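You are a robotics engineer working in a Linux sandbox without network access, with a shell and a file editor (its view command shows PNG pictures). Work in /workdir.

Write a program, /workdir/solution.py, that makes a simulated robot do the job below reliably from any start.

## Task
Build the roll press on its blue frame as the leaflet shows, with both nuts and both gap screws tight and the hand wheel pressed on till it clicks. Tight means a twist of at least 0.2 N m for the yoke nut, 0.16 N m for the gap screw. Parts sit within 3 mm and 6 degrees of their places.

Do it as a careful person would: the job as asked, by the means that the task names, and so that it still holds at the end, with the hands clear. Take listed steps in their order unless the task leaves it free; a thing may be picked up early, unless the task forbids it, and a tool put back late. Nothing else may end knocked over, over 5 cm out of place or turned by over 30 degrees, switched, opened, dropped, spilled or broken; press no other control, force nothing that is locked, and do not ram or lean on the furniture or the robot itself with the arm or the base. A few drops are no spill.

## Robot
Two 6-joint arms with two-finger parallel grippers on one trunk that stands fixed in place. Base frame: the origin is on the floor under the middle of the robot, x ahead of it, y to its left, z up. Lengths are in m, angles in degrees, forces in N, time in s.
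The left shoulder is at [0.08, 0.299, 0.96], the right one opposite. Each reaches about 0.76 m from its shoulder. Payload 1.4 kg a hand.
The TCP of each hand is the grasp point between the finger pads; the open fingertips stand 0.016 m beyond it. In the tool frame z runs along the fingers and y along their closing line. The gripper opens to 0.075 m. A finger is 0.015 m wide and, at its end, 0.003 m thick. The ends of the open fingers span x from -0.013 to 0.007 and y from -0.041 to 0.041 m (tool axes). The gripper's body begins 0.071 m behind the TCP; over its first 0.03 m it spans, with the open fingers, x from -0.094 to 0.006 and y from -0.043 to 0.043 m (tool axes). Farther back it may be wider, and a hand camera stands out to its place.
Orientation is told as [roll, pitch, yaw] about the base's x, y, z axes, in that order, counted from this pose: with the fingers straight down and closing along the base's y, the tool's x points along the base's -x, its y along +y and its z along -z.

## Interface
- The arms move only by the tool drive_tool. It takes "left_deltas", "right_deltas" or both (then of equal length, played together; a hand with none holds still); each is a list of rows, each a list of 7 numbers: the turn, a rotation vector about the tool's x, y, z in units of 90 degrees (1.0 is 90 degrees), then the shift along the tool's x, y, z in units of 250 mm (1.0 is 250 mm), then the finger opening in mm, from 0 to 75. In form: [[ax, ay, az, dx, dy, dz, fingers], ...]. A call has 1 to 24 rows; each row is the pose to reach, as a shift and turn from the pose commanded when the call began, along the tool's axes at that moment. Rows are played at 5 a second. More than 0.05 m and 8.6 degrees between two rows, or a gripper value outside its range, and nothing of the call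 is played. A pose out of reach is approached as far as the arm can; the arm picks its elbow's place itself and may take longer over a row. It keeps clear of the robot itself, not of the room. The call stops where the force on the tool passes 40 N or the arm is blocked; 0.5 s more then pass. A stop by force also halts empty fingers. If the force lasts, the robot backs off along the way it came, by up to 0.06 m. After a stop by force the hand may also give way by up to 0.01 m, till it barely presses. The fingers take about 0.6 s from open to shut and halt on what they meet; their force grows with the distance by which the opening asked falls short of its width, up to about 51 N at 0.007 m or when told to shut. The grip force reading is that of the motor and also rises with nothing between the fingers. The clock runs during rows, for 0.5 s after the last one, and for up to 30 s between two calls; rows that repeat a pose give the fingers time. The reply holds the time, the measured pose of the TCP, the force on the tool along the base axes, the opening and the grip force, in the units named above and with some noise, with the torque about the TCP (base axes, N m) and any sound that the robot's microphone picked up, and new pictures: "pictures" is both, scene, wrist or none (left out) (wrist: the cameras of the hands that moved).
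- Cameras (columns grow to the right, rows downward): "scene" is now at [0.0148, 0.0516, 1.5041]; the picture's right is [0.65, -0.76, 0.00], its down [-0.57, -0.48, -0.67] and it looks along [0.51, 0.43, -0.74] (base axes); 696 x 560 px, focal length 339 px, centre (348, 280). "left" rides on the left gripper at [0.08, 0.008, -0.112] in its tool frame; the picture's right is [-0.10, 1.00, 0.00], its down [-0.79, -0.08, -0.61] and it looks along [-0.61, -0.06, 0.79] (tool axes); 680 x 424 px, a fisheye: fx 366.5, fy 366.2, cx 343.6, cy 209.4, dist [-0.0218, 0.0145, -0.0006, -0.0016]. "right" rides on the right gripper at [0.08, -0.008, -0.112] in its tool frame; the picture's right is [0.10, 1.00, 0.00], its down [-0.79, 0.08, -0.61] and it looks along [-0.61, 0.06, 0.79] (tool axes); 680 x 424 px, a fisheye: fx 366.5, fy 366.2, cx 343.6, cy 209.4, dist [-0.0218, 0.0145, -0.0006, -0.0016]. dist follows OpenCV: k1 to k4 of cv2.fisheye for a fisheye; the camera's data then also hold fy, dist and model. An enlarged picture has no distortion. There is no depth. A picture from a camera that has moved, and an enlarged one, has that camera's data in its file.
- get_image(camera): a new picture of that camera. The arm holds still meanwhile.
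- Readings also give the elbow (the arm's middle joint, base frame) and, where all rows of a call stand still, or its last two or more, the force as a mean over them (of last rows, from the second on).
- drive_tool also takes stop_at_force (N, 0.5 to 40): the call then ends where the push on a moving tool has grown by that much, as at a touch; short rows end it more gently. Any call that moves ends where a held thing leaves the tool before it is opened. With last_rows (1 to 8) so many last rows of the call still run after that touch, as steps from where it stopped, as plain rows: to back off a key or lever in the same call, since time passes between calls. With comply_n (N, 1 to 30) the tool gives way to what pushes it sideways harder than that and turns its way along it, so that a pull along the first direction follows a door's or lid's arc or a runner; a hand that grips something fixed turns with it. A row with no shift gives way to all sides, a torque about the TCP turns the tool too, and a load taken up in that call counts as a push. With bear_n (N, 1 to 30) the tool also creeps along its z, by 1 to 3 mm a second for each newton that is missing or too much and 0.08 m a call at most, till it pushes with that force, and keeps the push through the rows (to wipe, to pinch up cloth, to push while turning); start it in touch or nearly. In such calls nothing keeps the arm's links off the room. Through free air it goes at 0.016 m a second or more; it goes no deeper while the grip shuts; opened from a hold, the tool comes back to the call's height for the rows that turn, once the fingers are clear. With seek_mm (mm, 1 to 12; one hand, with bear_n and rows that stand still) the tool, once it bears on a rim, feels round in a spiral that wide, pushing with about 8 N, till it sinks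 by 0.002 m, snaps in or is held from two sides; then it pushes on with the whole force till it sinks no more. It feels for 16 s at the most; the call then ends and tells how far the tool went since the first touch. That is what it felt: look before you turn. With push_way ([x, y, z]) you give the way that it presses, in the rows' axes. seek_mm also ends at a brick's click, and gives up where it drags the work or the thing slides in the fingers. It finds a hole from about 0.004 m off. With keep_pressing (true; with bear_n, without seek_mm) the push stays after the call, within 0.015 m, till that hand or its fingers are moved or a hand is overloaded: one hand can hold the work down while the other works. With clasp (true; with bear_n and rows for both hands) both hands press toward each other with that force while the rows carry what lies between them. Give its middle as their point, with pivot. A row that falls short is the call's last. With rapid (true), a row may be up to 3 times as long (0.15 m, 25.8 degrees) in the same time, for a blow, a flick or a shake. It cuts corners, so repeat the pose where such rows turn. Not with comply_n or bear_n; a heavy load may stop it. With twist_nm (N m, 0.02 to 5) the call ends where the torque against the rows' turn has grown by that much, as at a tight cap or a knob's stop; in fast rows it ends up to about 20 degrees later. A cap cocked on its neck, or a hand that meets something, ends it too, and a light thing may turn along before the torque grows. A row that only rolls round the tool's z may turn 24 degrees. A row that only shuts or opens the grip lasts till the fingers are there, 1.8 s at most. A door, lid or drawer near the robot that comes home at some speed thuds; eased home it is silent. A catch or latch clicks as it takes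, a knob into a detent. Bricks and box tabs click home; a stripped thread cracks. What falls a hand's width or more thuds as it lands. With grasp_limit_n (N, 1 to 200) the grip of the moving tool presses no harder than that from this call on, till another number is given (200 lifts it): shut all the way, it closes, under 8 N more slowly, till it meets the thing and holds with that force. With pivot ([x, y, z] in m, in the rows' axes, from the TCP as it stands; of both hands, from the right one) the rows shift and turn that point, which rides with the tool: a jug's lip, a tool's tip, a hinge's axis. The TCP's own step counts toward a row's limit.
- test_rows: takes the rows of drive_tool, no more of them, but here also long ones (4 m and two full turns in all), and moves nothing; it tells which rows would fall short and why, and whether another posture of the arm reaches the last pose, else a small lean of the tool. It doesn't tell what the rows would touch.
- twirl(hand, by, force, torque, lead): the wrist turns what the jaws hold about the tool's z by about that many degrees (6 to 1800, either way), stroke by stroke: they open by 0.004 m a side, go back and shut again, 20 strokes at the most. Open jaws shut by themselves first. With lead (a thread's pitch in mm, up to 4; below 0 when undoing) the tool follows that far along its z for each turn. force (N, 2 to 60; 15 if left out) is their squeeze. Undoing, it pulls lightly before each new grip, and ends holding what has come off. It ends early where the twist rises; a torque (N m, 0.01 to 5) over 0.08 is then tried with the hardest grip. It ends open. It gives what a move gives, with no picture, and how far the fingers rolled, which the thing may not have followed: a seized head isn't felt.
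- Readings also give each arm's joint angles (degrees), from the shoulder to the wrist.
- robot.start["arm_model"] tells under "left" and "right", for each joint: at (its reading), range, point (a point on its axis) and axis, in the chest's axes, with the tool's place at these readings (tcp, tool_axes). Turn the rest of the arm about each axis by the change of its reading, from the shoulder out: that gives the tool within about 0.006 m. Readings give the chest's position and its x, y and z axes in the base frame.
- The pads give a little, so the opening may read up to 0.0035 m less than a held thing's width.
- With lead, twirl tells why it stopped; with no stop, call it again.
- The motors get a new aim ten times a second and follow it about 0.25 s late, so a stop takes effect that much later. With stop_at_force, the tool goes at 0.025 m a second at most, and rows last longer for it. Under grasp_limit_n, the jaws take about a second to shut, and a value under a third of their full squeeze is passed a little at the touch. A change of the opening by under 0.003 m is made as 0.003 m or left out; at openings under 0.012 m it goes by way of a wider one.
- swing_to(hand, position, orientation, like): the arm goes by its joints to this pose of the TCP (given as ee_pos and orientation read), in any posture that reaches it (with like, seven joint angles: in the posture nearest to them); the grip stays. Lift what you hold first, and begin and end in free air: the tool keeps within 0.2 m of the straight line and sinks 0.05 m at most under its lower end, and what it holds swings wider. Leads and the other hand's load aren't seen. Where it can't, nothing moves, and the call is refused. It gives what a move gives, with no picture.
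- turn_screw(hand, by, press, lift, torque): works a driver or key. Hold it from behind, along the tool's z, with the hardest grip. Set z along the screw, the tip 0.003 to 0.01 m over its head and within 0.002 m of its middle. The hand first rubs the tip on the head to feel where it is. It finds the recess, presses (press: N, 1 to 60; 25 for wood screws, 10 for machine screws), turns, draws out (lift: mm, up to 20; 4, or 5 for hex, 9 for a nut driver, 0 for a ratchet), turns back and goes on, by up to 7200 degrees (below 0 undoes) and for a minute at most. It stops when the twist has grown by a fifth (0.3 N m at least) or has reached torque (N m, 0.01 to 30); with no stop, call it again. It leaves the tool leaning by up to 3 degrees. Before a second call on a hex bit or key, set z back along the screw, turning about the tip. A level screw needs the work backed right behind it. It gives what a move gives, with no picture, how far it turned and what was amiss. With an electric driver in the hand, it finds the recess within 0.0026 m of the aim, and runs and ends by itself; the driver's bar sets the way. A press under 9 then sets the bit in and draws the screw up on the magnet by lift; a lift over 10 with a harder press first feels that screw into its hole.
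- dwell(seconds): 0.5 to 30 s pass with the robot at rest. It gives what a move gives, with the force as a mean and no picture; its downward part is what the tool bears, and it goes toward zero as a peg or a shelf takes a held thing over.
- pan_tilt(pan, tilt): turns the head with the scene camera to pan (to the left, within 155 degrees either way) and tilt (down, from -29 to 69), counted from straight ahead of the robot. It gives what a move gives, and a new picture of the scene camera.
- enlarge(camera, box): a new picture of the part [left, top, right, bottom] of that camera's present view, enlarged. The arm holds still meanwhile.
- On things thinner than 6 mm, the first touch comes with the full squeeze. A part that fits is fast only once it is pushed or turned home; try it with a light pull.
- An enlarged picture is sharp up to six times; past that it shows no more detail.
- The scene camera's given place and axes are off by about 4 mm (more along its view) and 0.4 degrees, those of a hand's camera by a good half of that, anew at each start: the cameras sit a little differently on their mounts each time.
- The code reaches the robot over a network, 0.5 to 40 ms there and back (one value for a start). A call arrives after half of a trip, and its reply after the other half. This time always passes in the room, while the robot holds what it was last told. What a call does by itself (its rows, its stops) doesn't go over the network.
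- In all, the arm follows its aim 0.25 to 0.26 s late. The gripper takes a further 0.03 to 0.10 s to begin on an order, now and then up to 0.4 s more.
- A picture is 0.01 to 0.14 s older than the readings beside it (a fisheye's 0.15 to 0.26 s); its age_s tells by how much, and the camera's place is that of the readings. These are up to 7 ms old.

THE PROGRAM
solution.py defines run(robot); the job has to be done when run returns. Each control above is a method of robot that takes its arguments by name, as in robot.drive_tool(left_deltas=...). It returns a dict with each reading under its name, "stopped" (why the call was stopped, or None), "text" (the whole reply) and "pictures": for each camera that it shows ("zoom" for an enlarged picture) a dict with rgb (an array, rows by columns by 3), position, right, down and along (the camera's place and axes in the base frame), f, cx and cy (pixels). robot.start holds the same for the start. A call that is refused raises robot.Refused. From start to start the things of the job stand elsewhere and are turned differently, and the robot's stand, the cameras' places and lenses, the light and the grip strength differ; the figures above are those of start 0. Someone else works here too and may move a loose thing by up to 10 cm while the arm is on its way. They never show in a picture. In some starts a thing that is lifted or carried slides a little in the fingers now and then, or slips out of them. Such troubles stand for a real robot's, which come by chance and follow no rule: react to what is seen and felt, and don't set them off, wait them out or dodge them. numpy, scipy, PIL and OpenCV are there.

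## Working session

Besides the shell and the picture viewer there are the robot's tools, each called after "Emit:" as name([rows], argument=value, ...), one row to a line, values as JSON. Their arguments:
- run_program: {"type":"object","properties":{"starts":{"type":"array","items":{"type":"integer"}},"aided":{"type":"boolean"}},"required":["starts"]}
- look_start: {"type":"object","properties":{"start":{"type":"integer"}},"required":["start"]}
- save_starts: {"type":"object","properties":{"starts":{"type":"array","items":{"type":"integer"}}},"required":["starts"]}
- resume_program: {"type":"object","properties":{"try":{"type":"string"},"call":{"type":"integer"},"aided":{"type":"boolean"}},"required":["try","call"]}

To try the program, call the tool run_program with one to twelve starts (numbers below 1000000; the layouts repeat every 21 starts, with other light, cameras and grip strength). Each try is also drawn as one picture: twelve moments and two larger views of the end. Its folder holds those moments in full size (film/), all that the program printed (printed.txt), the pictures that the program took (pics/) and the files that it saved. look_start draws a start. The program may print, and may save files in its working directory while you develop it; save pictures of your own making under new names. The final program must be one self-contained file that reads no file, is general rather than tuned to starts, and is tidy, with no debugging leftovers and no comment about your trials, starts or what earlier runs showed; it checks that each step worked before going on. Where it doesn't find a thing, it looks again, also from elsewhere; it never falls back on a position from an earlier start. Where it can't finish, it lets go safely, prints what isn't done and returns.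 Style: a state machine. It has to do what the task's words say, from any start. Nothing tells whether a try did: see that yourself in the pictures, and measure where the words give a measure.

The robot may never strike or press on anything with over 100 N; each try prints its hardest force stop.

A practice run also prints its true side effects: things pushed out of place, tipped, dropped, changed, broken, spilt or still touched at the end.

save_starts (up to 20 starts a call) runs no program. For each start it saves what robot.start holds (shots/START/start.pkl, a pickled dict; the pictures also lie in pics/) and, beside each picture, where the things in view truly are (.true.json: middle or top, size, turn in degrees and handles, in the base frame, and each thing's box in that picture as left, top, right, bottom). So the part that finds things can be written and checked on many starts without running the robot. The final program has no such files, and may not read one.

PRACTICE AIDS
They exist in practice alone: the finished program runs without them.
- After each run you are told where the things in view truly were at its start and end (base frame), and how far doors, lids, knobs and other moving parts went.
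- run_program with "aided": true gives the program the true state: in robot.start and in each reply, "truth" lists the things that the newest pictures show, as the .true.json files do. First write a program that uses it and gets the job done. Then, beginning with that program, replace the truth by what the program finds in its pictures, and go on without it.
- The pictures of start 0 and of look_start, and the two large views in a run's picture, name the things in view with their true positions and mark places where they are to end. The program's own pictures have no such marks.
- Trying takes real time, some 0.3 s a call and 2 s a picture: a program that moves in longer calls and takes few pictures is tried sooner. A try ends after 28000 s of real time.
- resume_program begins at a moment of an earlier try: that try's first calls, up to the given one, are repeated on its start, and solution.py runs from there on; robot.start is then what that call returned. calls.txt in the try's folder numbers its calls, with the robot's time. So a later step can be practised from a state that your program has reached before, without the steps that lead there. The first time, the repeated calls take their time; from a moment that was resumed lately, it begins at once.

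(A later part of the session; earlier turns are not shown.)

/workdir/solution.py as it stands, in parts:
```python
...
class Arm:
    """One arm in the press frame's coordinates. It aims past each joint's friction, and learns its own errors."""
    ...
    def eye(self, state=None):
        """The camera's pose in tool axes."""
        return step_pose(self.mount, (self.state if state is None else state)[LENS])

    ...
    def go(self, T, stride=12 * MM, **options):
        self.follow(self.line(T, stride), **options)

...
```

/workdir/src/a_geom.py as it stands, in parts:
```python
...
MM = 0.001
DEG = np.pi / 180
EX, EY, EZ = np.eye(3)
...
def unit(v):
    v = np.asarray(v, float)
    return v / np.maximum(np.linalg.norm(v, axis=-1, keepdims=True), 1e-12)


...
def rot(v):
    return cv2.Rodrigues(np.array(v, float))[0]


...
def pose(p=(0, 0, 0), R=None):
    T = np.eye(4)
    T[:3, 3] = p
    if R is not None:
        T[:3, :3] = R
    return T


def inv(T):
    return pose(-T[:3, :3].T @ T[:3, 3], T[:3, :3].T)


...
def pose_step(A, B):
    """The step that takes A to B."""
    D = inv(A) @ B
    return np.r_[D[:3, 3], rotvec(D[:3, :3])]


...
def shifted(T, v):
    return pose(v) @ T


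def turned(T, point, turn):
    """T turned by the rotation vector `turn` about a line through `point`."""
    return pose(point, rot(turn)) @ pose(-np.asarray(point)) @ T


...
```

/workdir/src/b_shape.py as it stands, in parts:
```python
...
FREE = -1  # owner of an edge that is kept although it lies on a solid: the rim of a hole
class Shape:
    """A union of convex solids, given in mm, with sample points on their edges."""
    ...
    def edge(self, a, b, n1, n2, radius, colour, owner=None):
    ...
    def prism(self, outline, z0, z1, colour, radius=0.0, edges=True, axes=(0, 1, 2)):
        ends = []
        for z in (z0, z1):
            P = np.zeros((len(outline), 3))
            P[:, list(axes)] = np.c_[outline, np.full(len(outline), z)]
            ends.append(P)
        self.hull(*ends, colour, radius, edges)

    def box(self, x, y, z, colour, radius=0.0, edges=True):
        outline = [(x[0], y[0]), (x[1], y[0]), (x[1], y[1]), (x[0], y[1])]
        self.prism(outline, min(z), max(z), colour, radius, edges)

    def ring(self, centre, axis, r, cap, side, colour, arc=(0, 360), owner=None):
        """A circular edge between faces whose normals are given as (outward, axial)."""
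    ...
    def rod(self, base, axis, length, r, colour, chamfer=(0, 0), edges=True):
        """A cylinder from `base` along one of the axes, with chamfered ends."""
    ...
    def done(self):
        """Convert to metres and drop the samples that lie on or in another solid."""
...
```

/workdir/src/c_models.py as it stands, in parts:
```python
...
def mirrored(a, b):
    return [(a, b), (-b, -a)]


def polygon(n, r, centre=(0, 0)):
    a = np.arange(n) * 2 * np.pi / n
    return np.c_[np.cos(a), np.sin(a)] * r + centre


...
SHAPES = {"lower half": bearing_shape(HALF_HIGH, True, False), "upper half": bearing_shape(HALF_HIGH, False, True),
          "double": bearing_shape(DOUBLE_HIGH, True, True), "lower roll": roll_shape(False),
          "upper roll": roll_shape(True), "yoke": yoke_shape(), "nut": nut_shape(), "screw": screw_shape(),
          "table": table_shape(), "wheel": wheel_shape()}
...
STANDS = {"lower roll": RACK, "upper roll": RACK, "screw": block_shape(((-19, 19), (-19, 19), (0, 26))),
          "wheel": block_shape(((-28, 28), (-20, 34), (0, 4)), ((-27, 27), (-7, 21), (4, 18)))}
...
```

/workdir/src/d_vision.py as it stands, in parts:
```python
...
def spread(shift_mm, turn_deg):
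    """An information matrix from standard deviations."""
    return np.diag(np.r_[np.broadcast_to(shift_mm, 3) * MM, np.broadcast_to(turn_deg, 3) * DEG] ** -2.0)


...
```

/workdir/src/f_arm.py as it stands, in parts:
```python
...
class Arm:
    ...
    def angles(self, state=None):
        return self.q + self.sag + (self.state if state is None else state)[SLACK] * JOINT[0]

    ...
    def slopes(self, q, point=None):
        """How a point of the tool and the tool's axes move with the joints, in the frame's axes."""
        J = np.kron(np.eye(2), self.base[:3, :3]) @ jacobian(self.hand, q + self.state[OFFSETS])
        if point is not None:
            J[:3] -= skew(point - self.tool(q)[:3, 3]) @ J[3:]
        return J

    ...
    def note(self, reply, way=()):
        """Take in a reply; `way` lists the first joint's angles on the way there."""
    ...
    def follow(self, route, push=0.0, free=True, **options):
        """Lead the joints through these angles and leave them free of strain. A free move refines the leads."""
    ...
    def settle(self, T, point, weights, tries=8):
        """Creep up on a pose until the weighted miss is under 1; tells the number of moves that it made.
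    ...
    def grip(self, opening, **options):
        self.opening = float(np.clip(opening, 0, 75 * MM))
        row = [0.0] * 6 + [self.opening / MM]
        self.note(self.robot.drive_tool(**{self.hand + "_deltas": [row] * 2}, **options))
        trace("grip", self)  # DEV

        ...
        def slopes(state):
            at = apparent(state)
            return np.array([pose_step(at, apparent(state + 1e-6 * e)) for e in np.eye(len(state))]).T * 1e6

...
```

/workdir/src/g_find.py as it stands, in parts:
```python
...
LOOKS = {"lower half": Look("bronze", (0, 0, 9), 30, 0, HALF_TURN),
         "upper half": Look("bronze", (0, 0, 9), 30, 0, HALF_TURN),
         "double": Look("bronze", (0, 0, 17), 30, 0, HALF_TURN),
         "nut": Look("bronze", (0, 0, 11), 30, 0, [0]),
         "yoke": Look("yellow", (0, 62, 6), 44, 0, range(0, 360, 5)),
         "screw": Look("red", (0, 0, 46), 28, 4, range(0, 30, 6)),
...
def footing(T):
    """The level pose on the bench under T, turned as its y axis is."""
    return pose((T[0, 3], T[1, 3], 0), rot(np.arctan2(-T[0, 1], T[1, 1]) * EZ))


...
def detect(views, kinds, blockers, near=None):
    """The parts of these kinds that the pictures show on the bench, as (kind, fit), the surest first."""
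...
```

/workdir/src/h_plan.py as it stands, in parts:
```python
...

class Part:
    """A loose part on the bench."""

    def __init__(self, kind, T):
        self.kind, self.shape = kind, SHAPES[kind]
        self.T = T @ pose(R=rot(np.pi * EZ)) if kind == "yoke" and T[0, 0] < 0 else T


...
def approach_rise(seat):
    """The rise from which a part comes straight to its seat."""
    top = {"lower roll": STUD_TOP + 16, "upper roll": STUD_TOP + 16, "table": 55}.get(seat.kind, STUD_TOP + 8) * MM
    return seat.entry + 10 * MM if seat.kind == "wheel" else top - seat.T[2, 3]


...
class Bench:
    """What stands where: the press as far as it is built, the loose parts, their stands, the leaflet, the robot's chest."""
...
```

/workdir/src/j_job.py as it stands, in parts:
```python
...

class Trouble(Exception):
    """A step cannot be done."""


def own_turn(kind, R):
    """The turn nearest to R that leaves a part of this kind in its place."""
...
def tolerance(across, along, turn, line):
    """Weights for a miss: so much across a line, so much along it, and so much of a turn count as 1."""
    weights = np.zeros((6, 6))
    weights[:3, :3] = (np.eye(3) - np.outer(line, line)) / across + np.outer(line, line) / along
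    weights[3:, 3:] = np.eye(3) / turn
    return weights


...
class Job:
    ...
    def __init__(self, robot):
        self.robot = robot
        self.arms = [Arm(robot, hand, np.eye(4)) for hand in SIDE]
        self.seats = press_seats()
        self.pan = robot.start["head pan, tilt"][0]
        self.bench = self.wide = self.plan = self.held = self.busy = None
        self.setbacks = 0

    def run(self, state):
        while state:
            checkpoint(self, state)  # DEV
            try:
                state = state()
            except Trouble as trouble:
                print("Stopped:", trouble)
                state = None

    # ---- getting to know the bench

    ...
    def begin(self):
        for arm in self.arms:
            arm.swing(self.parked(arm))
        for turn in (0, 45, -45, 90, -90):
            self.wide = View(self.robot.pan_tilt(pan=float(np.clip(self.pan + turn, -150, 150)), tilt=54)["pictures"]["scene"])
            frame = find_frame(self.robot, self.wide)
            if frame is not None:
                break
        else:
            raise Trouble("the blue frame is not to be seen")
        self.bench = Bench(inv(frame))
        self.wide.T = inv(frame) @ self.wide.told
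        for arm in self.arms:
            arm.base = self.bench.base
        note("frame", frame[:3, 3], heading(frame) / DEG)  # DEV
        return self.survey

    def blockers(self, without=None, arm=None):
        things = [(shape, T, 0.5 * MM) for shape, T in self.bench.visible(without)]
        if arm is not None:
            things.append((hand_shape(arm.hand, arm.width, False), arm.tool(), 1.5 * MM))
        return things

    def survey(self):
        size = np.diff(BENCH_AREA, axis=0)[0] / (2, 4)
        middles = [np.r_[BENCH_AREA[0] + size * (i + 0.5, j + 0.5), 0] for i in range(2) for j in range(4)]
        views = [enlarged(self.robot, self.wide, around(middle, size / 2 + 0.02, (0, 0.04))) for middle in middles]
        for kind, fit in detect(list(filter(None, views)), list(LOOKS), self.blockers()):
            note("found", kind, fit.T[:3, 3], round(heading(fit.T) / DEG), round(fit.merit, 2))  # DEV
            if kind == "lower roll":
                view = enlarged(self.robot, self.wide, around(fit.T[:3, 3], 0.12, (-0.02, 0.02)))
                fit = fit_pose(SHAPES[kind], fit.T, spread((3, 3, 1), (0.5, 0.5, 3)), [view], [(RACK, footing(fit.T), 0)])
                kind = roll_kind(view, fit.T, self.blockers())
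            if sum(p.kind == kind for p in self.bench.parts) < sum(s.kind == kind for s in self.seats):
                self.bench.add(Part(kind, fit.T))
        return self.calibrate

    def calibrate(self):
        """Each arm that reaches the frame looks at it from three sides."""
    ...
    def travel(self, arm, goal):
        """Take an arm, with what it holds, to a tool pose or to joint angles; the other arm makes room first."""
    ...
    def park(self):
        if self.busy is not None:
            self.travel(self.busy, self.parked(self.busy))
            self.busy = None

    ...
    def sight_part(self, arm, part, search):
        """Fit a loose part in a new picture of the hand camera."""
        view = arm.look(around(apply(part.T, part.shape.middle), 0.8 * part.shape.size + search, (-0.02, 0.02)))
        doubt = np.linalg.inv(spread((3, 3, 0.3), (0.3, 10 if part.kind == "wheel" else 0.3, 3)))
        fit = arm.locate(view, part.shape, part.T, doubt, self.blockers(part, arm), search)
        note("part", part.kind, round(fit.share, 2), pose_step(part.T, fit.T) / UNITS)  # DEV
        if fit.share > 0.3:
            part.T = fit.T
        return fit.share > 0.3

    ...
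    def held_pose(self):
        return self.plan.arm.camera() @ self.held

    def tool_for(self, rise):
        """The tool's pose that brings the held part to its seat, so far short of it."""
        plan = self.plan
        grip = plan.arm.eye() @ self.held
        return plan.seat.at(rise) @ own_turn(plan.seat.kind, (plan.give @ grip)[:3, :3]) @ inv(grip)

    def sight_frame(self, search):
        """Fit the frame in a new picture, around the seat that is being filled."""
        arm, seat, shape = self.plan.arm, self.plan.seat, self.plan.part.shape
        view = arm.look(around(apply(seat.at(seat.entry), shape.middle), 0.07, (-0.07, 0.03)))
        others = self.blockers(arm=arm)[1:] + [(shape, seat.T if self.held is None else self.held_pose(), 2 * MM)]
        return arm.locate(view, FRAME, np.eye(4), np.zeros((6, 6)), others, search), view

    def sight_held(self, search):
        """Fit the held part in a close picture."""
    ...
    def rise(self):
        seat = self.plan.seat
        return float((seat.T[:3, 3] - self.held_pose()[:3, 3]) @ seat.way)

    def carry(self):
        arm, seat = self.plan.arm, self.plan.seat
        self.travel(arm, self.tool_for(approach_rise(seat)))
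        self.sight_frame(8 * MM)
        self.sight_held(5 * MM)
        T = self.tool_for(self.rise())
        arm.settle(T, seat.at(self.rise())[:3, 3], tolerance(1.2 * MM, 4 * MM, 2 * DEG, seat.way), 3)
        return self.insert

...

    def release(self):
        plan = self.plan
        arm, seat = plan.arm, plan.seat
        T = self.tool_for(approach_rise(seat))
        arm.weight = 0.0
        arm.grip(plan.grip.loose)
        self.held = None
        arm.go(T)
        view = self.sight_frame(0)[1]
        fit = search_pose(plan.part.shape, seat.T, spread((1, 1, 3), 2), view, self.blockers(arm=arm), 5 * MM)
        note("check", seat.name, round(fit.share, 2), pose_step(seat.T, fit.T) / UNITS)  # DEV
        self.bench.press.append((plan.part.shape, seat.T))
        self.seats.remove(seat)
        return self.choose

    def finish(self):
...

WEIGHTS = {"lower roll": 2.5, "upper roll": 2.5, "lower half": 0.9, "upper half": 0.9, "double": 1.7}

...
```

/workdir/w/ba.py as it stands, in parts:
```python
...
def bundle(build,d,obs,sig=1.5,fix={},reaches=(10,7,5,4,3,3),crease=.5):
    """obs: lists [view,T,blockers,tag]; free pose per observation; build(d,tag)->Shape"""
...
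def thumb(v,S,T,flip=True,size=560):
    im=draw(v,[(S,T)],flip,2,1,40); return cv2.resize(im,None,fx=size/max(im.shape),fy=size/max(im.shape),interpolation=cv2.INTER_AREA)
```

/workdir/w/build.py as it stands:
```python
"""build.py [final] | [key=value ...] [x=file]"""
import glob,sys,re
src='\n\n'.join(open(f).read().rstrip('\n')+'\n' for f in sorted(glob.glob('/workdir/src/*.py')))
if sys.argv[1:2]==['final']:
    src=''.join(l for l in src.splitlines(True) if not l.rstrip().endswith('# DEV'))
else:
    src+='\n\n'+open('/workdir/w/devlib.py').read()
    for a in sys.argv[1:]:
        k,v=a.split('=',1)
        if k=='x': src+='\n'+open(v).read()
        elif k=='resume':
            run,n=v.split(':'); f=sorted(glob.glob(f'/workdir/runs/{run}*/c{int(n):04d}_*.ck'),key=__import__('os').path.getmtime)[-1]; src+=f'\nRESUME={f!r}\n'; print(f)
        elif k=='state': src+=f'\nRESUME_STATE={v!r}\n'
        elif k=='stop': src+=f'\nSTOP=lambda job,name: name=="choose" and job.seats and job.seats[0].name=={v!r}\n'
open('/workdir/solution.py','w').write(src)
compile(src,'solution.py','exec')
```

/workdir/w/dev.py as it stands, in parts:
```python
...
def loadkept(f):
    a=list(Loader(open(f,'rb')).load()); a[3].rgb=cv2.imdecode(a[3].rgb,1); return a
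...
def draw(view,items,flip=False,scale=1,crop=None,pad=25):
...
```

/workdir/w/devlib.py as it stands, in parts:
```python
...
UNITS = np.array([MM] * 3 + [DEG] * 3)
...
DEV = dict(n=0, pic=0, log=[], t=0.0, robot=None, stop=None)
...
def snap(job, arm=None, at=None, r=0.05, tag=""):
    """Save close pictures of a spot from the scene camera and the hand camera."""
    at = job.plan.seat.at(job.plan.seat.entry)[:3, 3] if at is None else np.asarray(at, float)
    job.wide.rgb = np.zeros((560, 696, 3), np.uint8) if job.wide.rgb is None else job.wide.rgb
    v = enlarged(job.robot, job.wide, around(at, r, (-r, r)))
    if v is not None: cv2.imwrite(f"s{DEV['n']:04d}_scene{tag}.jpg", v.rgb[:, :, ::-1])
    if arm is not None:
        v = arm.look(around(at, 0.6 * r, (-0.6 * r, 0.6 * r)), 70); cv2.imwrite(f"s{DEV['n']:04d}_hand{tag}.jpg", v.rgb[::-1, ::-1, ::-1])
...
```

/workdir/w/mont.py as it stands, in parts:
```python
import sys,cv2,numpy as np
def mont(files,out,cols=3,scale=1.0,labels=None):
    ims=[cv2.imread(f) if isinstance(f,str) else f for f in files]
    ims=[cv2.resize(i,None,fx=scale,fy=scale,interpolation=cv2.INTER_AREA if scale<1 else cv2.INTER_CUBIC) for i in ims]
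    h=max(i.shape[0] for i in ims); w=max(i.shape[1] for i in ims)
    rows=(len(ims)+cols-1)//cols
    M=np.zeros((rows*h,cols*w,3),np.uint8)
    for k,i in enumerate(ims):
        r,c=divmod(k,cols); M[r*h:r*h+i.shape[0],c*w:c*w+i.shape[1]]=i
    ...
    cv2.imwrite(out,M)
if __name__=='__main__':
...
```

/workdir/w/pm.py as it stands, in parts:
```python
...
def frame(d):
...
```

```bash
cd /workdir && export OMP_NUM_THREADS=1 && python3 - <<'E'
s=open('src/j_job.py').read()
s=s.replace('''class Trouble(Exception):
    """A step cannot be done."""


''','')
s=s.replace('Arm(robot, hand, np.eye(4))','Arm(robot, hand)')
s=s.replace('''        self.bench = Bench(inv(frame))
''','''        self.bench = Bench(inv(turned(frame, self.wide.told[:3, 3], np.cross(frame[:3, 2], EZ))))
''')
s=s.replace('''            except Trouble as trouble:
                print("Stopped:", trouble)
                state = None
''','''            except Trouble as trouble:
                note("TROUBLE", repr(trouble))  # DEV
                self.setbacks += 1
                state = self.recover if self.setbacks < 4 and isinstance(trouble, Slipped) else None
''')
s=s.replace('''        for kind, fit in detect(list(filter(None, views)), list(LOOKS), self.blockers()):
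''','''        self.bench.parts = []
        for kind, fit in detect(list(filter(None, views)), list(LOOKS), self.blockers()):
''')
s=s.replace('''        return self.calibrate

''','''        return self.choose if self.plan else self.calibrate

    def recover(self):
        arm = self.plan.arm
        arm.weight, self.held = 0.0, None
        arm.opening = self.plan.grip.wide
        self.park()
        snap(self, None, self.plan.part.T[:3, 3], 0.12)  # DEV
        return self.survey

''')
s=s.replace('''        if fit.share > 0.3:
            part.T = fit.T
''','''        if fit.share > 0.3:
            part.T = resting_pose(part.kind, fit.T)
''')
s=s.replace("spread((3, 3, 0.3), (0.3, 10 if part.kind == \"wheel\" else 0.3, 3))","spread((3, 3, 0.7 if part.kind in STANDS else 0.2), (0.2, 10 if part.kind == \"wheel\" else 0.2, 3))")
a=s.index('    def carry(self)'); b=s.index('    def release(self)')
s=s[:a]+'''    def offset(self):
        """Where the held part is, as a step from its seat."""
        T = self.held_pose()
        return pose_step(self.plan.seat.T, T @ inv(own_turn(self.plan.seat.kind, T[:3, :3])))

    def carry(self):
        arm, seat = self.plan.arm, self.plan.seat
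        self.travel(arm, self.tool_for(approach_rise(seat)))
        note("weight", arm.force)  # DEV
        self.sight_frame(10 * MM)
        self.sight_held(5 * MM)
        T = self.tool_for(self.rise())
        arm.settle(T, seat.at(self.rise())[:3, 3], tolerance(1.5 * MM, 5 * MM, 2 * DEG, seat.way), 3)
        return self.insert

    def nodding(self):
        """How the held part moves with the shoulder joint, for each radian."""
        arm = self.plan.arm
        return arm.slopes(arm.angles(), self.held_pose()[:3, 3])[:3, 1]

    def nod(self, rise, **options):
        """Raise or lower the held part by the shoulder joint alone: friction holds the others where they are."""
        arm = self.plan.arm
        arm.follow([arm.angles() + JOINT[1] * (self.rise() - rise) / (self.nodding() @ self.plan.seat.way)], **options)

    def align(self, shift):
        """Creep to where a nod leads the part into its guides, until a picture confirms the place."""
        arm, seat = self.plan.arm, self.plan.seat
        lever = {"yoke": 70, "lower roll": 40, "upper roll": 40}.get(seat.kind, 20)
        for _ in range(3):
            if self.rise() < seat.entry + 2 * MM:
                self.nod(seat.entry + STANDOFF)
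            self.sight_frame(3 * MM)
            line = unit(self.nodding())
            start = shift - STANDOFF * line / (line @ seat.way)
            T, point = shifted(self.tool_for(seat.entry), start), seat.at(seat.entry)[:3, 3] + start
            if arm.settle(T, point, tolerance(0.45 * MM, 3 * MM, 0.45 / lever, line), 6) == 0:
                break

    def dive(self):
        """Nod the part into its guides; tells whether it went in."""
        seat = self.plan.seat
        for depth in (7 * MM, 9 * MM):
            self.nod(seat.entry - depth, free=False)
            note("dive", self.offset() / UNITS, (self.rise() - seat.entry) / MM, self.plan.arm.force)  # DEV
            if self.rise() < seat.entry - 4 * MM:
                return True
        return False

    def insert(self):
        arm, seat = self.plan.arm, self.plan.seat
        arm.go(self.tool_for(seat.entry + STANDOFF + 2 * MM))
        for shift in np.array([(0, 0), (0, 0), (1, 0), (-1, 0), (0, 0.8), (0, -0.8), (1.8, 0), (-1.8, 0)]) * MM:
            self.align(np.r_[shift, 0])
            if self.dive():
                return self.lower
        raise Trouble("does not go in")

    def lower(self):
        plan = self.plan
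        arm = plan.arm
        arm.go(self.tool_for(plan.release - 1 * MM), stride=6 * MM, free=False)
        note("lowered", self.offset() / UNITS, plan.release / MM, arm.force)  # DEV
        return self.release

'''+s[b:]
s=s.replace('''WEIGHTS = {"lower roll": 2.5, "upper roll": 2.5, "lower half": 0.9, "upper half": 0.9, "double": 1.7}''','''WEIGHTS = {"lower roll": 6.4, "upper roll": 6.6, "lower half": 1.0, "upper half": 1.0, "double": 2.0, "yoke": 3}
STANDOFF = 5 * MM''')
s=s.replace("self.seats.remove(seat)\n","self.seats.remove(seat)\n        self.setbacks = 0\n")
open('src/j_job.py','w').write(s)
s=open('src/h_plan.py').read()
s=s.replace('''class Part:
    """A loose part on the bench."""

    def __init__(self, kind, T):
        self.kind, self.shape = kind, SHAPES[kind]
        self.T = T @ pose(R=rot(np.pi * EZ)) if kind == "yoke" and T[0, 0] < 0 else T
''','''def resting_pose(kind, T):
    """The pose T, set level on the bench or on the part's stand."""
    level = shifted(footing(T), LOOKS[kind].height * EZ)
    return level @ pose(R=rot(pose_step(level, T)[4] * EY)) if kind == "wheel" else level


class Part:
    """A loose part on the bench."""

    def __init__(self, kind, T):
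        self.kind, self.shape = kind, SHAPES[kind]
        self.T = resting_pose(kind, T @ pose(R=rot(np.pi * EZ)) if kind == "yoke" and T[0, 0] < 0 else T)
''')
open('src/h_plan.py','w').write(s)
E
cat > w/x23.py <<'E'
def STOP(job,name):
    if name=='insert': EXP(job); return True
def EXP(job):
    plan=job.plan; arm,seat=plan.arm,plan.seat
    rng=np.random.default_rng(int(job.wide.told[0,3]*1e6)%1000)
    arm.go(job.tool_for(seat.entry+7*MM))
    for k in range(16):
        s=np.array([rng.uniform(-2.2,2.2),0,0]) if k%3 else np.array([0,rng.uniform(-2,2),0])
        job.align(s*MM); line=unit(job.nodding()); o=job.offset()
        at=o[:3]-line*(o[2]-seat.entry)/line[2]
        ok=job.dive()
        note('TRIAL',ok,at[:2]/MM,o[3:]/DEG,'after',job.offset()[:2]/MM,(job.rise()-seat.entry)/MM)
        job.nod(seat.entry+STANDOFF,free=False)
        if k%4==3: job.sight_held(2*MM)
E
python3 w/build.py x=w/x23.py
```

```text
(no output)
```

Emit:
run_program(starts=[6,9,11,12])

```text
start 6: the program ran to its end; ended at 390 s after 335 calls; force stops 0; side effects: cal low0 is still touched; picture: runs/021_start6/film.png
truly, at the start (base frame, m): 
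truly, at the end (base frame, m):

start 9: the program ran to its end; ended at 404 s after 345 calls; force stops 0; side effects: cal low0 is still touched; picture: runs/021_start9/film.png
truly, at the start (base frame, m): 
truly, at the end (base frame, m):

start 11: the program ran to its end; ended at 283 s after 236 calls; force stops 0; side effects: cal low1 is still touched; picture: runs/021_start11/film.png
truly, at the start (base frame, m): 
truly, at the end (base frame, m):

start 12: the program ran to its end; ended at 411 s after 355 calls; force stops 0; side effects: cal low1 is still touched; picture: runs/021_start12/film.png
truly, at the start (base frame, m): 
truly, at the end (base frame, m):
```

```bash
cd /workdir; for d in runs/021*; do echo $d; grep -E "plan|TRIAL|TROUBLE|held|Error" $d/notes.txt | cut -d']' -f2- | cut -c1-120; done
```

```text
runs/021_start11
 plan left lower half left 1.8 [-0.01  0.    0.02] [ 0.5   0.   -0.87] 0.017
 held 0.59 [ 0.16 -0.16 -0.15  0.18  0.3   0.42]
 TRIAL False [ 0.11 -1.  ] [ 0.38  0.3  -0.28] after [-0.3  -0.84] -2.508
 TRIAL False [-2.32  0.02] [ 0.34  0.36 -0.17] after [-2.79  0.21] -1.169
 TRIAL True [ 1.51 -0.02] [ 0.7  -0.09  0.28] after [1.23 0.46] -6.494
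 TRIAL False [-0.11  1.63] [1.14 0.1  0.2 ] after [-0.73  2.03] -1.137
 held 0.73 [-0.12 -0.03 -0.   -0.09  0.39 -0.07]
 TRIAL True [ 0.79 -0.11] [0.5  0.26 0.44] after [ 1.17 -0.18] -5.361
 TRIAL True [ 1.91 -0.06] [ 0.66 -0.12  0.05] after [1.02 0.31] -11.911
 TRIAL True [-0.31 -0.27] [ 0.45  0.22 -0.01] after [ 1.07 -0.6 ] -4.353
 TRIAL True [-1.09  0.  ] [0.25 0.02 0.24] after [ 1.23 -0.36] -4.993
 held 0.67 [-0.1  -0.04  0.09 -0.06  0.64 -0.05]
 TRIAL False [-1.97 -0.08] [-0.03  0.38  0.18] after [-1.91  0.01] -1.781
 TRIAL True [-0.11  1.86] [ 0.6  -0.17  0.21] after [1.12 0.34] -8.264
 TRIAL True [-0.24  0.2 ] [ 0.01 -0.34  0.11] after [1.39 0.22] -12.984
 TRIAL True [ 1.4  -0.13] [ 0.33 -0.19  0.08] after [1.37 0.31] -9.901
 held 0.73 [-0.04 -0.03  0.35 -0.17  0.06 -0.08]
 TRIAL True [-0.34  1.52] [ 0.46 -0.08  0.12] after [1.35 0.34] -7.563
 TRIAL False [-2.12  0.04] [-0.4  -0.05  0.56] after [-2.15  0.05] -1.398
 TRIAL False [-0.53 -0.17] [ 0.08 -0.17 -0.28] after [-0.68  0.08] -1.44
 TRIAL False [-0.33 -1.27] [-0.46 -0.2   0.37] after [-0.4  -1.04] -1.472
 held 0.7 [-0.3   0.02  0.11  0.1   0.82  0.01]
runs/021_start12
 plan left lower half left 1.7 [-0.01  0.    0.02] [ 0.5   0.   -0.87] 0.017
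 held 0.71 [-1.79  0.02  0.81  0.14  0.81  0.09]
 TRIAL True [-0.   -1.15] [ 0.39 -0.33 -0.3 ] after [-0.75  0.04] -7.852
 TRIAL True [-1.41  0.03] [ 0.57 -0.11  0.03] after [-0.8   0.08] -5.662
 TRIAL True [ 1.79 -0.09] [ 0.79 -0.84 -0.05] after [-0.53  0.87] -6.142
 TRIAL True [ 0.12 -0.46] [ 0.65 -0.49  0.32] after [-0.72  0.1 ] -8.815
 held 0.63 [ 1.26 -0.17 -0.43  0.14 -0.23 -0.03]
 TRIAL True [ 1.88 -0.08] [ 1.06 -0.88  0.04] after [0.69 0.68] -5.472
 TRIAL False [-1.87 -0.16] [ 0.84 -0.38  0.11] after [-1.94  0.  ] -0.461
 TRIAL True [ 0.12 -1.01] [ 0.81 -0.63  0.44] after [ 0.96 -0.37] -6.431
 TRIAL False [-1.38 -0.04] [ 1.07 -0.68  0.12] after [-0.91 -0.33] -0.947
 held 0.71 [ 0.63 -0.14 -0.28 -0.02 -0.05 -0.08]
 TRIAL False [ 0.06 -0.1 ] [ 1.16 -0.86  0.17] after [ 0.9  -0.78] -2.07
 TRIAL True [-0.11  0.75] [ 1.33 -0.91  0.64] after [1.25 0.42] -4.264
 TRIAL True [ 2.39 -0.25] [ 1.24 -1.47  0.33] after [1.42 0.32] -9.731
 TRIAL False [-0.48 -0.24] [ 1.23 -0.71  0.44] after [ 1.08 -0.53] -2.434
 held 0.68 [ 0.03 -0.   -0.02 -0.06  0.02 -0.03]
 TRIAL False [-0.02 -0.2 ] [ 1.29 -0.85  0.28] after [ 1.05 -0.37] -2.269
 TRIAL False [-0.95 -0.02] [ 1.12 -0.91  0.32] after [-0.77 -0.04] -0.425
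 TRIAL False [-1.78 -0.1 ] [ 1.25 -0.56  0.04] after [-1.78  0.25] -0.638
 TRIAL False [-0.31 -1.49] [ 0.68 -0.74  0.83] after [ 0.62 -1.07] -2.217
 held 0.67 [ 0.1  -0.04 -0.12 -0.04  0.1   0.03]
runs/021_start6
 plan left lower half left 1.4 [-0.01  0.    0.02] [ 0.42  0.   -0.91] 0.022
 held 0.64 [ 0.16  0.06 -0.19  0.31  0.05  0.01]
 TRIAL False [-0.73  1.02] [ 0.75  0.53 -0.17] after [1.35 0.29] -3.844
 TRIAL True [0.26 0.07] [ 0.29 -0.2   0.08] after [ 1.51 -0.32] -4.54
 TRIAL True [-0.36 -0.21] [ 0.25  0.   -0.19] after [ 1.06 -0.73] -4.07
 TRIAL True [ 0.37 -1.15] [-0.31 -0.79 -0.35] after [ 0.7  -0.57] -9.044
 held 0.69 [ 0.15 -0.08 -0.11 -0.12  0.11 -0.14]
 TRIAL True [ 1.23 -0.04] [ 0.16 -0.47 -0.3 ] after [0.39 0.15] -7.066
 TRIAL True [1.05 0.21] [-0.09 -1.39 -0.25] after [-0.1   0.61] -9.158
 TRIAL True [-0.03 -0.19] [-0.05 -0.69  0.14] after [ 1.36 -0.67] -6.057
 TRIAL True [0.89 0.03] [ 0.12 -1.09 -0.53] after [0.8  0.14] -7.437
 held 0.7 [ 0.01 -0.02 -0.01 -0.05 -0.   -0.03]
 TRIAL True [-0.72  0.62] [ 0.17 -0.72 -0.34] after [0.35 0.05] -7.973
 TRIAL False [-0.06  0.32] [ 0.27 -0.45 -0.37] after [0.53 0.11] -3.655
 TRIAL True [-1.03 -0.04] [ 0.4   0.33 -0.04] after [ 2.12 -1.12] -9.048
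 TRIAL True [-0.63  0.07] [0.46 0.41 0.12] after [ 2.53 -1.22] -6.823
 held 0.72 [ 0.02 -0.03 -0.01 -0.06  0.14 -0.06]
 TRIAL False [-0.07  1.49] [0.95 0.44 0.28] after [-0.99  1.83] -2.994
 TRIAL False [0.32 0.52] [0.78 0.88 0.52] after [ 2.26 -0.33] -0.85
 TRIAL False [ 0.02 -0.37] [1.07 2.06 0.24] after [ 0.82 -0.81] -0.295
 TRIAL False [-0.36 -0.71] [-0.05  0.1   0.28] after [ 2.96 -1.97] 0.061
 held 0.48 [-0.29 -0.19  0.08 -0.43  0.66 -0.11]
runs/021_start9
 plan left lower half left 1.6 [-0.01  0.    0.02] [ 0.5   0.   -0.87] 0.022
 held 0.69 [-1.29  0.57  0.57  0.49  0.86  0.01]
 TRIAL False [ 0.2  -2.08] [-0.67  0.3  -0.68] after [ 0.08 -0.77] -2.65
 TRIAL True [-2.01 -0.09] [-0.52  0.46 -0.1 ] after [-0.8  -0.06] -7.27
 TRIAL True [1.46 0.13] [-0.23 -0.17 -0.15] after [-0.36  0.19] -4.52
 TRIAL True [-0.13 -1.34] [-0.86 -0.09 -0.22] after [-0.6  -0.47] -8.314
 held 0.72 [ 1.92 -0.04 -0.79  0.14 -0.31 -0.17]
 TRIAL True [ 1.33 -0.18] [-0.4  -0.44 -0.56] after [ 1.32 -0.1 ] -4.586
 TRIAL True [-0.02 -0.11] [-0.76 -0.14  0.35] after [ 1.32 -0.16] -13.156
 TRIAL True [-0.04  1.39] [ 0.2   0.38 -0.55] after [1.07 0.12] -12.965
 TRIAL True [ 0.29 -0.62] [-1.   -0.17 -0.08] after [ 1.07 -0.62] -8.707
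 held 0.8 [0.05 0.08 0.   0.01 0.01 0.14]
 TRIAL True [-0.57  0.22] [-0.8   0.2  -0.24] after [ 1.38 -0.19] -9.604
 TRIAL True [-0.62 -0.21] [-1.06  0.28 -0.41] after [ 1.16 -0.81] -7.854
 TRIAL False [-1.14  0.11] [-1.21  0.4  -0.27] after [-1.34  0.26] -1.712
 TRIAL False [-1.26 -0.03] [-1.45  0.44 -0.27] after [-1.51  0.64] -1.636
 held 0.73 [-0.11 -0.02 -0.02  0.03  0.49 -0.08]
 TRIAL True [-0.26 -2.08] [-2.05  1.   -0.52] after [ 1.3  -1.12] -7.949
 TRIAL True [ 1.72 -0.02] [-1.7   0.47 -0.59] after [ 1.02 -0.12] -10.881
 TRIAL True [-1.72  0.06] [-2.17  0.95 -0.64] after [ 1.41 -0.47] -5.933
 TRIAL True [ 0.19 -0.45] [-2.22  0.97 -1.21] after [ 1.53 -0.52] -8.915
 held 0.71 [-0.22  0.05  0.13 -0.01  0.44 -0.12]
```

```bash
cd /workdir && export OMP_NUM_THREADS=1 && for d in runs/021*; do ls -l --time-style=full-iso $d/c0000* $d/film.png $d/notes.txt| awk '{print $7,$9}'; done; ls runs/021_start9/k*lowerhalf*; cat > w/t25.py <<'E'
exec(open('/workdir/w/dev.py').read())
fs=sorted(glob.glob('runs/021_start9/k*lowerhalf*'))[2:4]
ims=[]
for f in fs:
    shape,T,info,v,bl,search,fit=loadkept(f); v.rgb=(255*(v.rgb/255)**.6).astype(np.uint8); ims.append(draw(v,[(shape,fit.T)],True,1.3))
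mont(ims,'w/m1.png',2,1.0,['a','b'])
E
python3 w/t25.py
```

```text
07:52:45.571378305 runs/021_start11/c0000_begin.ck
00:00:00.000000000 runs/021_start11/film.png
08:00:53.558949151 runs/021_start11/notes.txt
07:52:46.248892330 runs/021_start12/c0000_begin.ck
00:00:00.000000000 runs/021_start12/film.png
08:04:02.310352466 runs/021_start12/notes.txt
07:52:45.793135074 runs/021_start6/c0000_begin.ck
00:00:00.000000000 runs/021_start6/film.png
08:04:10.902298272 runs/021_start6/notes.txt
07:52:45.099841768 runs/021_start9/c0000_begin.ck
00:00:00.000000000 runs/021_start9/film.png
08:04:06.841256032 runs/021_start9/notes.txt
runs/021_start9/k0040_lowerhalf.pkl
runs/021_start9/k0043_lowerhalf.pkl
runs/021_start9/k0052_lowerhalf.pkl
runs/021_start9/k0100_lowerhalf.pkl
runs/021_start9/k0149_lowerhalf.pkl
runs/021_start9/k0249_lowerhalf.pkl
runs/021_start9/k0345_lowerhalf.pkl
```

View /workdir/w/m1.png

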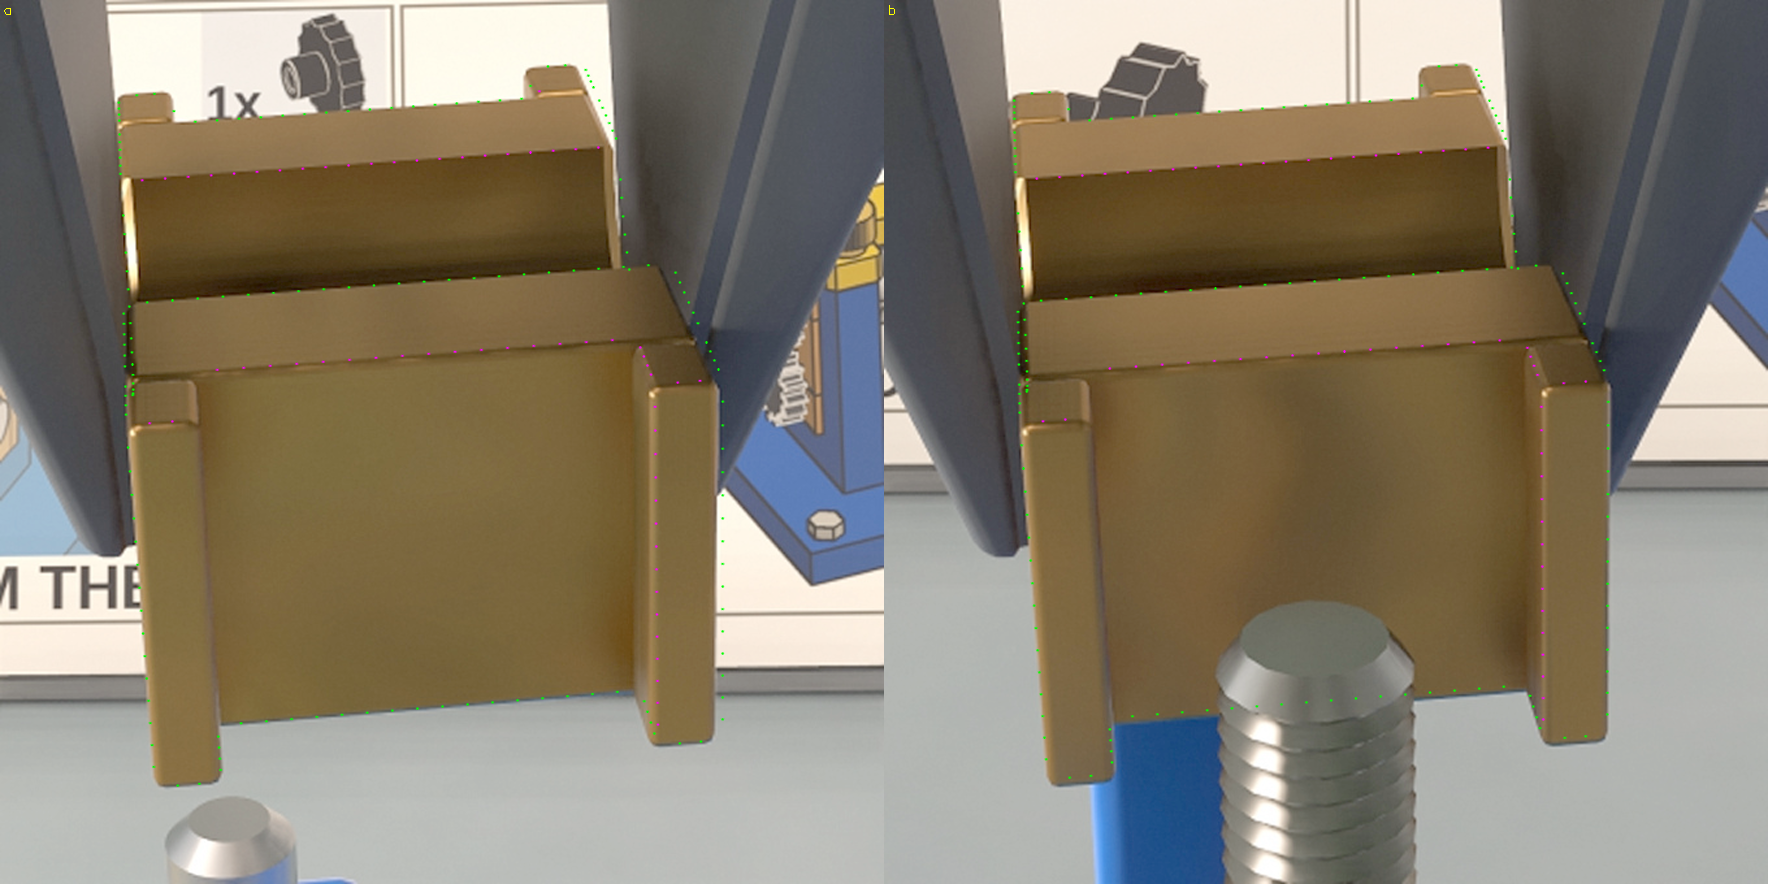

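```bash
cd /workdir && cat w/ba.py; sed -n 1,30p w/pm.py
```

```text
exec(open('/workdir/w/dev.py').read())
def bundle(build,d,obs,sig=1.5,fix={},reaches=(10,7,5,4,3,3),crease=.5):
    """obs: lists [view,T,blockers,tag]; free pose per observation; build(d,tag)->Shape"""
    d0=dict(d); d=dict(d); keys=list(d); n=len(keys)
    for r in reaches:
        tags={o[3] for o in obs}; S={t:build(d,t) for t in tags}; Sp={t:[build({**d,k:d[k]+1e-3},t) for k in keys] for t in tags}
        H=np.diag([fix.get(k,sig)**-2. for k in keys]); g=H@np.array([d0[k]-d[k] for k in keys]); res=[]; back=[]
        for o in obs:
            v,T,bl,t=o[:4]; P,uv,nr,col,con,idx=seen_edges(S[t],T,v,bl); off,w=nearest_edges(v,uv,nr,col,con,r); w=np.where(con,w,w*4*crease)
            Jp=pixel_slopes(v,T,P,nr); Jd=np.zeros((len(P),n)); eye=apply(inv(T),v.T[:3,3])
            for i,s2 in enumerate(Sp[t]):
                if len(s2.P)!=len(S[t].P): continue
                P2,_,_,_,_,i2=s2.outline(eye); M=np.full((len(s2.P),3),np.nan); M[i2]=P2
                Jd[:,i]=np.nan_to_num(((v.project(apply(T,M[idx]))-uv)*nr).sum(1)*1e3)
            Jd[np.abs(Jd)>60]=0
            w=w/(1+(off/max(1,r/3))**2)**2/4; A=Jp.T@(Jp*w[:,None])+spread(10,3); B=Jp.T@(Jd*w[:,None]); Ai=np.linalg.inv(A); b=Jp.T@(w*off)
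            H+=Jd.T@(Jd*w[:,None])-B.T@Ai@B; g+=Jd.T@(w*off)-B.T@Ai@b; back.append((Ai,B,b)); res.append(np.median(np.abs(off[w>.02])) if (w>.02).any() else 9)
        x=np.linalg.solve(H,g)
        for k,dx in zip(keys,x): d[k]+=dx
        for o,(Ai,B,b) in zip(obs,back): o[1]=step_pose(o[1],Ai@(b-B@x))
    sd=np.sqrt(np.diag(np.linalg.inv(H))); print(' '.join(f'{k}={d[k]:.2f}({s:.2f})' for k,s in zip(keys,sd)),'res',np.round(res,2))
    return d
def thumb(v,S,T,flip=True,size=560):
    im=draw(v,[(S,T)],flip,2,1,40); return cv2.resize(im,None,fx=size/max(im.shape),fy=size/max(im.shape),interpolation=cv2.INTER_AREA)
# parametric models (development)
from dev import *
def frame(d):
    s=Shape(2.5)
    s.box((-d['bx'],d['bx']),(-d['by'],d['by']),(0,d['bz']),'blue',d['br'])
    for y in mirrored(d['py0'],d['py1']):
        s.box((-d['px1'],d['px1']),y,(d['bz'],d['sill']),'blue',d['pr'])
        for x in mirrored(d['px0'],d['px1']):
            s.box(x,y,(d['sill'],d['pz']),'blue',d['pr'])
    for sx in (-1,1):
        for sy in (-1,1):
            if sx!=sy: s.rod((sx*d['sx'],sy*d['sy'],d['pz']),EZ,d['stud']-d['pz'],d['studr'],'steel',(0,1))
            else: s.rod((sx*d['sx'],sy*d['sy'],d['pz']),EZ,d['pin']-d['pz'],d['pinr'],'steel',(0,d['pinc']))
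            s.rod((sx*d['kx'],sy*d['ky'],d['kz']),EZ,d['kpin']-d['kz'],d['kr'],'steel',(0,d['kc']))
            s.prism(polygon(6,d['hr'],(sx*d['hx'],sy*d['hy']),0),d['bz'],d['hz'],'steel')
    for x in mirrored(d['kx0'],d['kx1']):
        s.box(x,(-d['kw'],d['kw']),(d['bz'],d['kz']),'blue',d['kbr'])
    return s.done()
FRAME=dict(bx=70,by=105,bz=14,br=1.5,py0=57,py1=75,px0=16,px1=34,sill=30,pz=104,pr=1.,sx=25,sy=66,stud=126,studr=4,pin=115,pinr=4,pinc=1.5,kx=46,ky=11,kz=36,kpin=45,kr=3,kc=1.2,hr=7.5,hx=58,hy=93,hz=18,kx0=37,kx1=55,kw=22,kbr=1)
def bearing(d,h,top,bottom):
    s=Shape(1.2); a,w,g=d['a'],d['w'],d['g']
    for x in mirrored(g,a): s.box(x,(-w,w),(0,h),'bronze',d['r'])
    s.box((-g,g),(-w,w),(g if bottom else 0,h-g if top else h),'bronze',edges=False)
    for sy in (-1,1):
        if top: s.ring(np.array([0,sy*w,h]),EY,g,(0,sy),(-1,0),'bronze',(100,260))
        else: s._edge(np.array([-g,sy*w,h]),np.array([g,sy*w,h]),EZ,sy*EY,d['r'],'bronze')
        if bottom: s.ring(np.array([0,sy*w,0.]),EY,g,(0,sy),(-1,0),'bronze',(-80,80))
        else: s._edge(np.array([-g,sy*w,0.]),np.array([g,sy*w,0.]),-EZ,sy*EY,d['r'],'bronze')
    s.solids.append(s.solids[-1])
    for x in mirrored(a,d['l']):
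```

```bash
cd /workdir && export OMP_NUM_THREADS=1 && cat > w/t26.py <<'E'
exec(open('/workdir/w/ba.py').read())
def bearing(d,tag):
    s=Shape(1.2); a,w,g=d['a'],d['w'],d['g']; high=d['h']; groove_up,groove_down=True,False
    s.box((-g, g), (-w, w), (g * groove_down, high - g * groove_up), "bronze", edges=False)
    for x in mirrored(g, a): s.box(x, (-w, w), (0, high), "bronze", edges=False)
    for z, up, grooved, arc in ((high, 1, groove_up, (100, 260)), (0, -1, groove_down, (-80, 80))):
        for i in (-1, 1):
            s.edge((i * a, -9, z), (i * a, 9, z), up * EZ, i * EX, d['r'], "bronze", FREE)
            for x in mirrored(8, 14.5) if grooved else [(-14.5, 14.5)]:
                s.edge((x[0], i * w, z), (x[1], i * w, z), up * EZ, i * EY, d['r2'], "bronze", FREE)
            if grooved:
                s.edge((i * g, -12, z), (i * g, 12, z), up * EZ, -i * EX, 0, "bronze", FREE)
                s.ring(np.array([0, i * w, z]), EY, d['g2'], (0, i), (-1, 0), "bronze", arc, FREE)
    for x in mirrored(a, d['l']):
        for y in mirrored(d['f'], d['wf']): s.box(x, y, (d['z0'], high+d['z1']), "bronze",d['rf'])
    return s.done()
obs=[]
for r in sorted(glob.glob('runs/021*')):
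    for f in sorted(glob.glob(r+'/k*lowerhalf*'))[:4]:
        shape,T,info,v,bl,search,fit=loadkept(f); obs.append([v,fit.T,bl,'a'])
d=dict(a=15,w=12.5,g=7.4,g2=7.8,h=17.8,r=.2,r2=.2,l=19.6,f=9.7,wf=12.5,z0=0,z1=0,rf=.5)
d=bundle(bearing,d,obs,sig=.5,fix=dict(l=.001),reaches=(10,7,5,4,3,3,3))
S=bearing(d,'a'); mont([thumb(o[0],S,o[1],size=620) for o in (obs[8],obs[9],obs[14])],'w/m1.png',3,1,['']*3)
def frame(d,tag):
    s = Shape(2.5)
    s.box((-d['bx'], d['bx']), (-d['by'], d['by']), (0, d['bz']), "blue", d['br'])
    for y in mirrored(66-d['pw'], 66+d['pw']):
        s.box((-d['x1'], d['x1']), y, (d['bz'], d['sill']), "blue", d['sr'])
        for x in mirrored(d['x0'], d['x1']): s.box(x, y, (d['sill'], d['top']), "blue", d['pr'])
    for x in mirrored(d['k0'], d['k1']): s.box(x, (-d['kw'], d['kw']), (d['bz'], d['kz']), "blue", d['kr'])
    for i in (-1, 1):
        for j in (-1, 1):
            top, chamfer, r = (d['pin'], d['pinc'], d['pinr']) if i == j else (d['stud'], d['studc'], d['studr'])
            s.rod((i * d['sx'], j * d['sy'], d['top']), EZ, top - d['top'], r, "steel", (0, chamfer))
            s.rod((i * d['gx'], j * d['gy'], d['kz']), EZ, d['peg'] - d['kz'], d['gr'], "steel", (0, d['gc']))
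            s.prism(polygon(6, d['hr'], (i * d['hx'], j * d['hy'])), d['bz'], d['hz'], "steel")
    return s.done()
obs=[]
for r in sorted(glob.glob('runs/021*')):
    fs=sorted(glob.glob(r+'/k*frame*'))
    for f in fs[:10]+fs[20:21]:
        shape,T,info,v,bl,search,fit=loadkept(f); obs.append([v,fit.T,bl,'a'])
d=dict(bx=69.4,by=104.7,bz=12.3,br=1.5,pw=8.9,x0=15.7,x1=35.8,sill=31,sr=1.8,top=105,pr=1.8,k0=35.9,k1=56.1,kw=22,kz=35.2,kr=2.5,pin=115.5,pinc=1.5,pinr=3.88,stud=127,studc=1,studr=3.88,sx=25.7,sy=66,gx=46,gy=11,peg=45,gr=2.95,gc=1,hr=7,hx=58,hy=93,hz=18.5)
d=bundle(frame,d,obs,sig=.7,reaches=(6,4,3,3,2.5))
E
python3 w/t26.py | cut -c1-700
```

```text
a=14.88(0.05) w=12.45(0.06) g=7.35(0.03) g2=7.58(0.32) h=17.94(0.11) r=0.22(0.06) r2=0.62(0.17) l=19.60(0.00) f=9.49(0.05) wf=12.42(0.06) z0=0.13(0.06) z1=-0.06(0.03) rf=0.20(0.08) res [0.27 0.2  0.23 0.26 0.15 0.24 0.27 0.3  0.37 0.25 0.28 0.33 0.19 0.31 0.32 0.26]
bx=69.15(0.07) by=104.60(0.06) bz=12.94(0.13) br=1.89(0.21) pw=8.99(0.02) x0=15.22(0.05) x1=36.05(0.05) sill=31.06(0.10) sr=1.80(0.12) top=105.44(0.11) pr=2.69(0.11) k0=35.70(0.09) k1=56.16(0.10) kw=21.91(0.07) kz=35.24(0.11) kr=2.92(0.26) pin=116.41(0.16) pinc=1.60(0.15) pinr=3.85(0.06) stud=127.33(0.13) studc=1.07(0.10) studr=3.77(0.03) sx=25.60(0.05) sy=65.93(0.04) gx=45.96(0.05) gy=10.99(0.04) peg=44.79(0.14) gr=2.89(0.03) gc=0.58(0.10) hr=7.00(0.05) hx=57.89(0.07) hy=92.84(0.06) hz=18.82(0.11) res [0.24 0.3  0.29 0.26 0.38 0.42 0.31 0.33 0.25 0.26 0.27 0.3  0.28 0.37 0.29 0.29 0.34 0.3  0.25 0.22 0.25 0.26 0.29 0.32 0.34 0.27 0.31 0.34 0.28 0.3  0.4  0.22 0.21
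 0.24 0.28 0.3  0.24 0.42 0.41 0.32 0.38 0.27 0.26 0.27]
```

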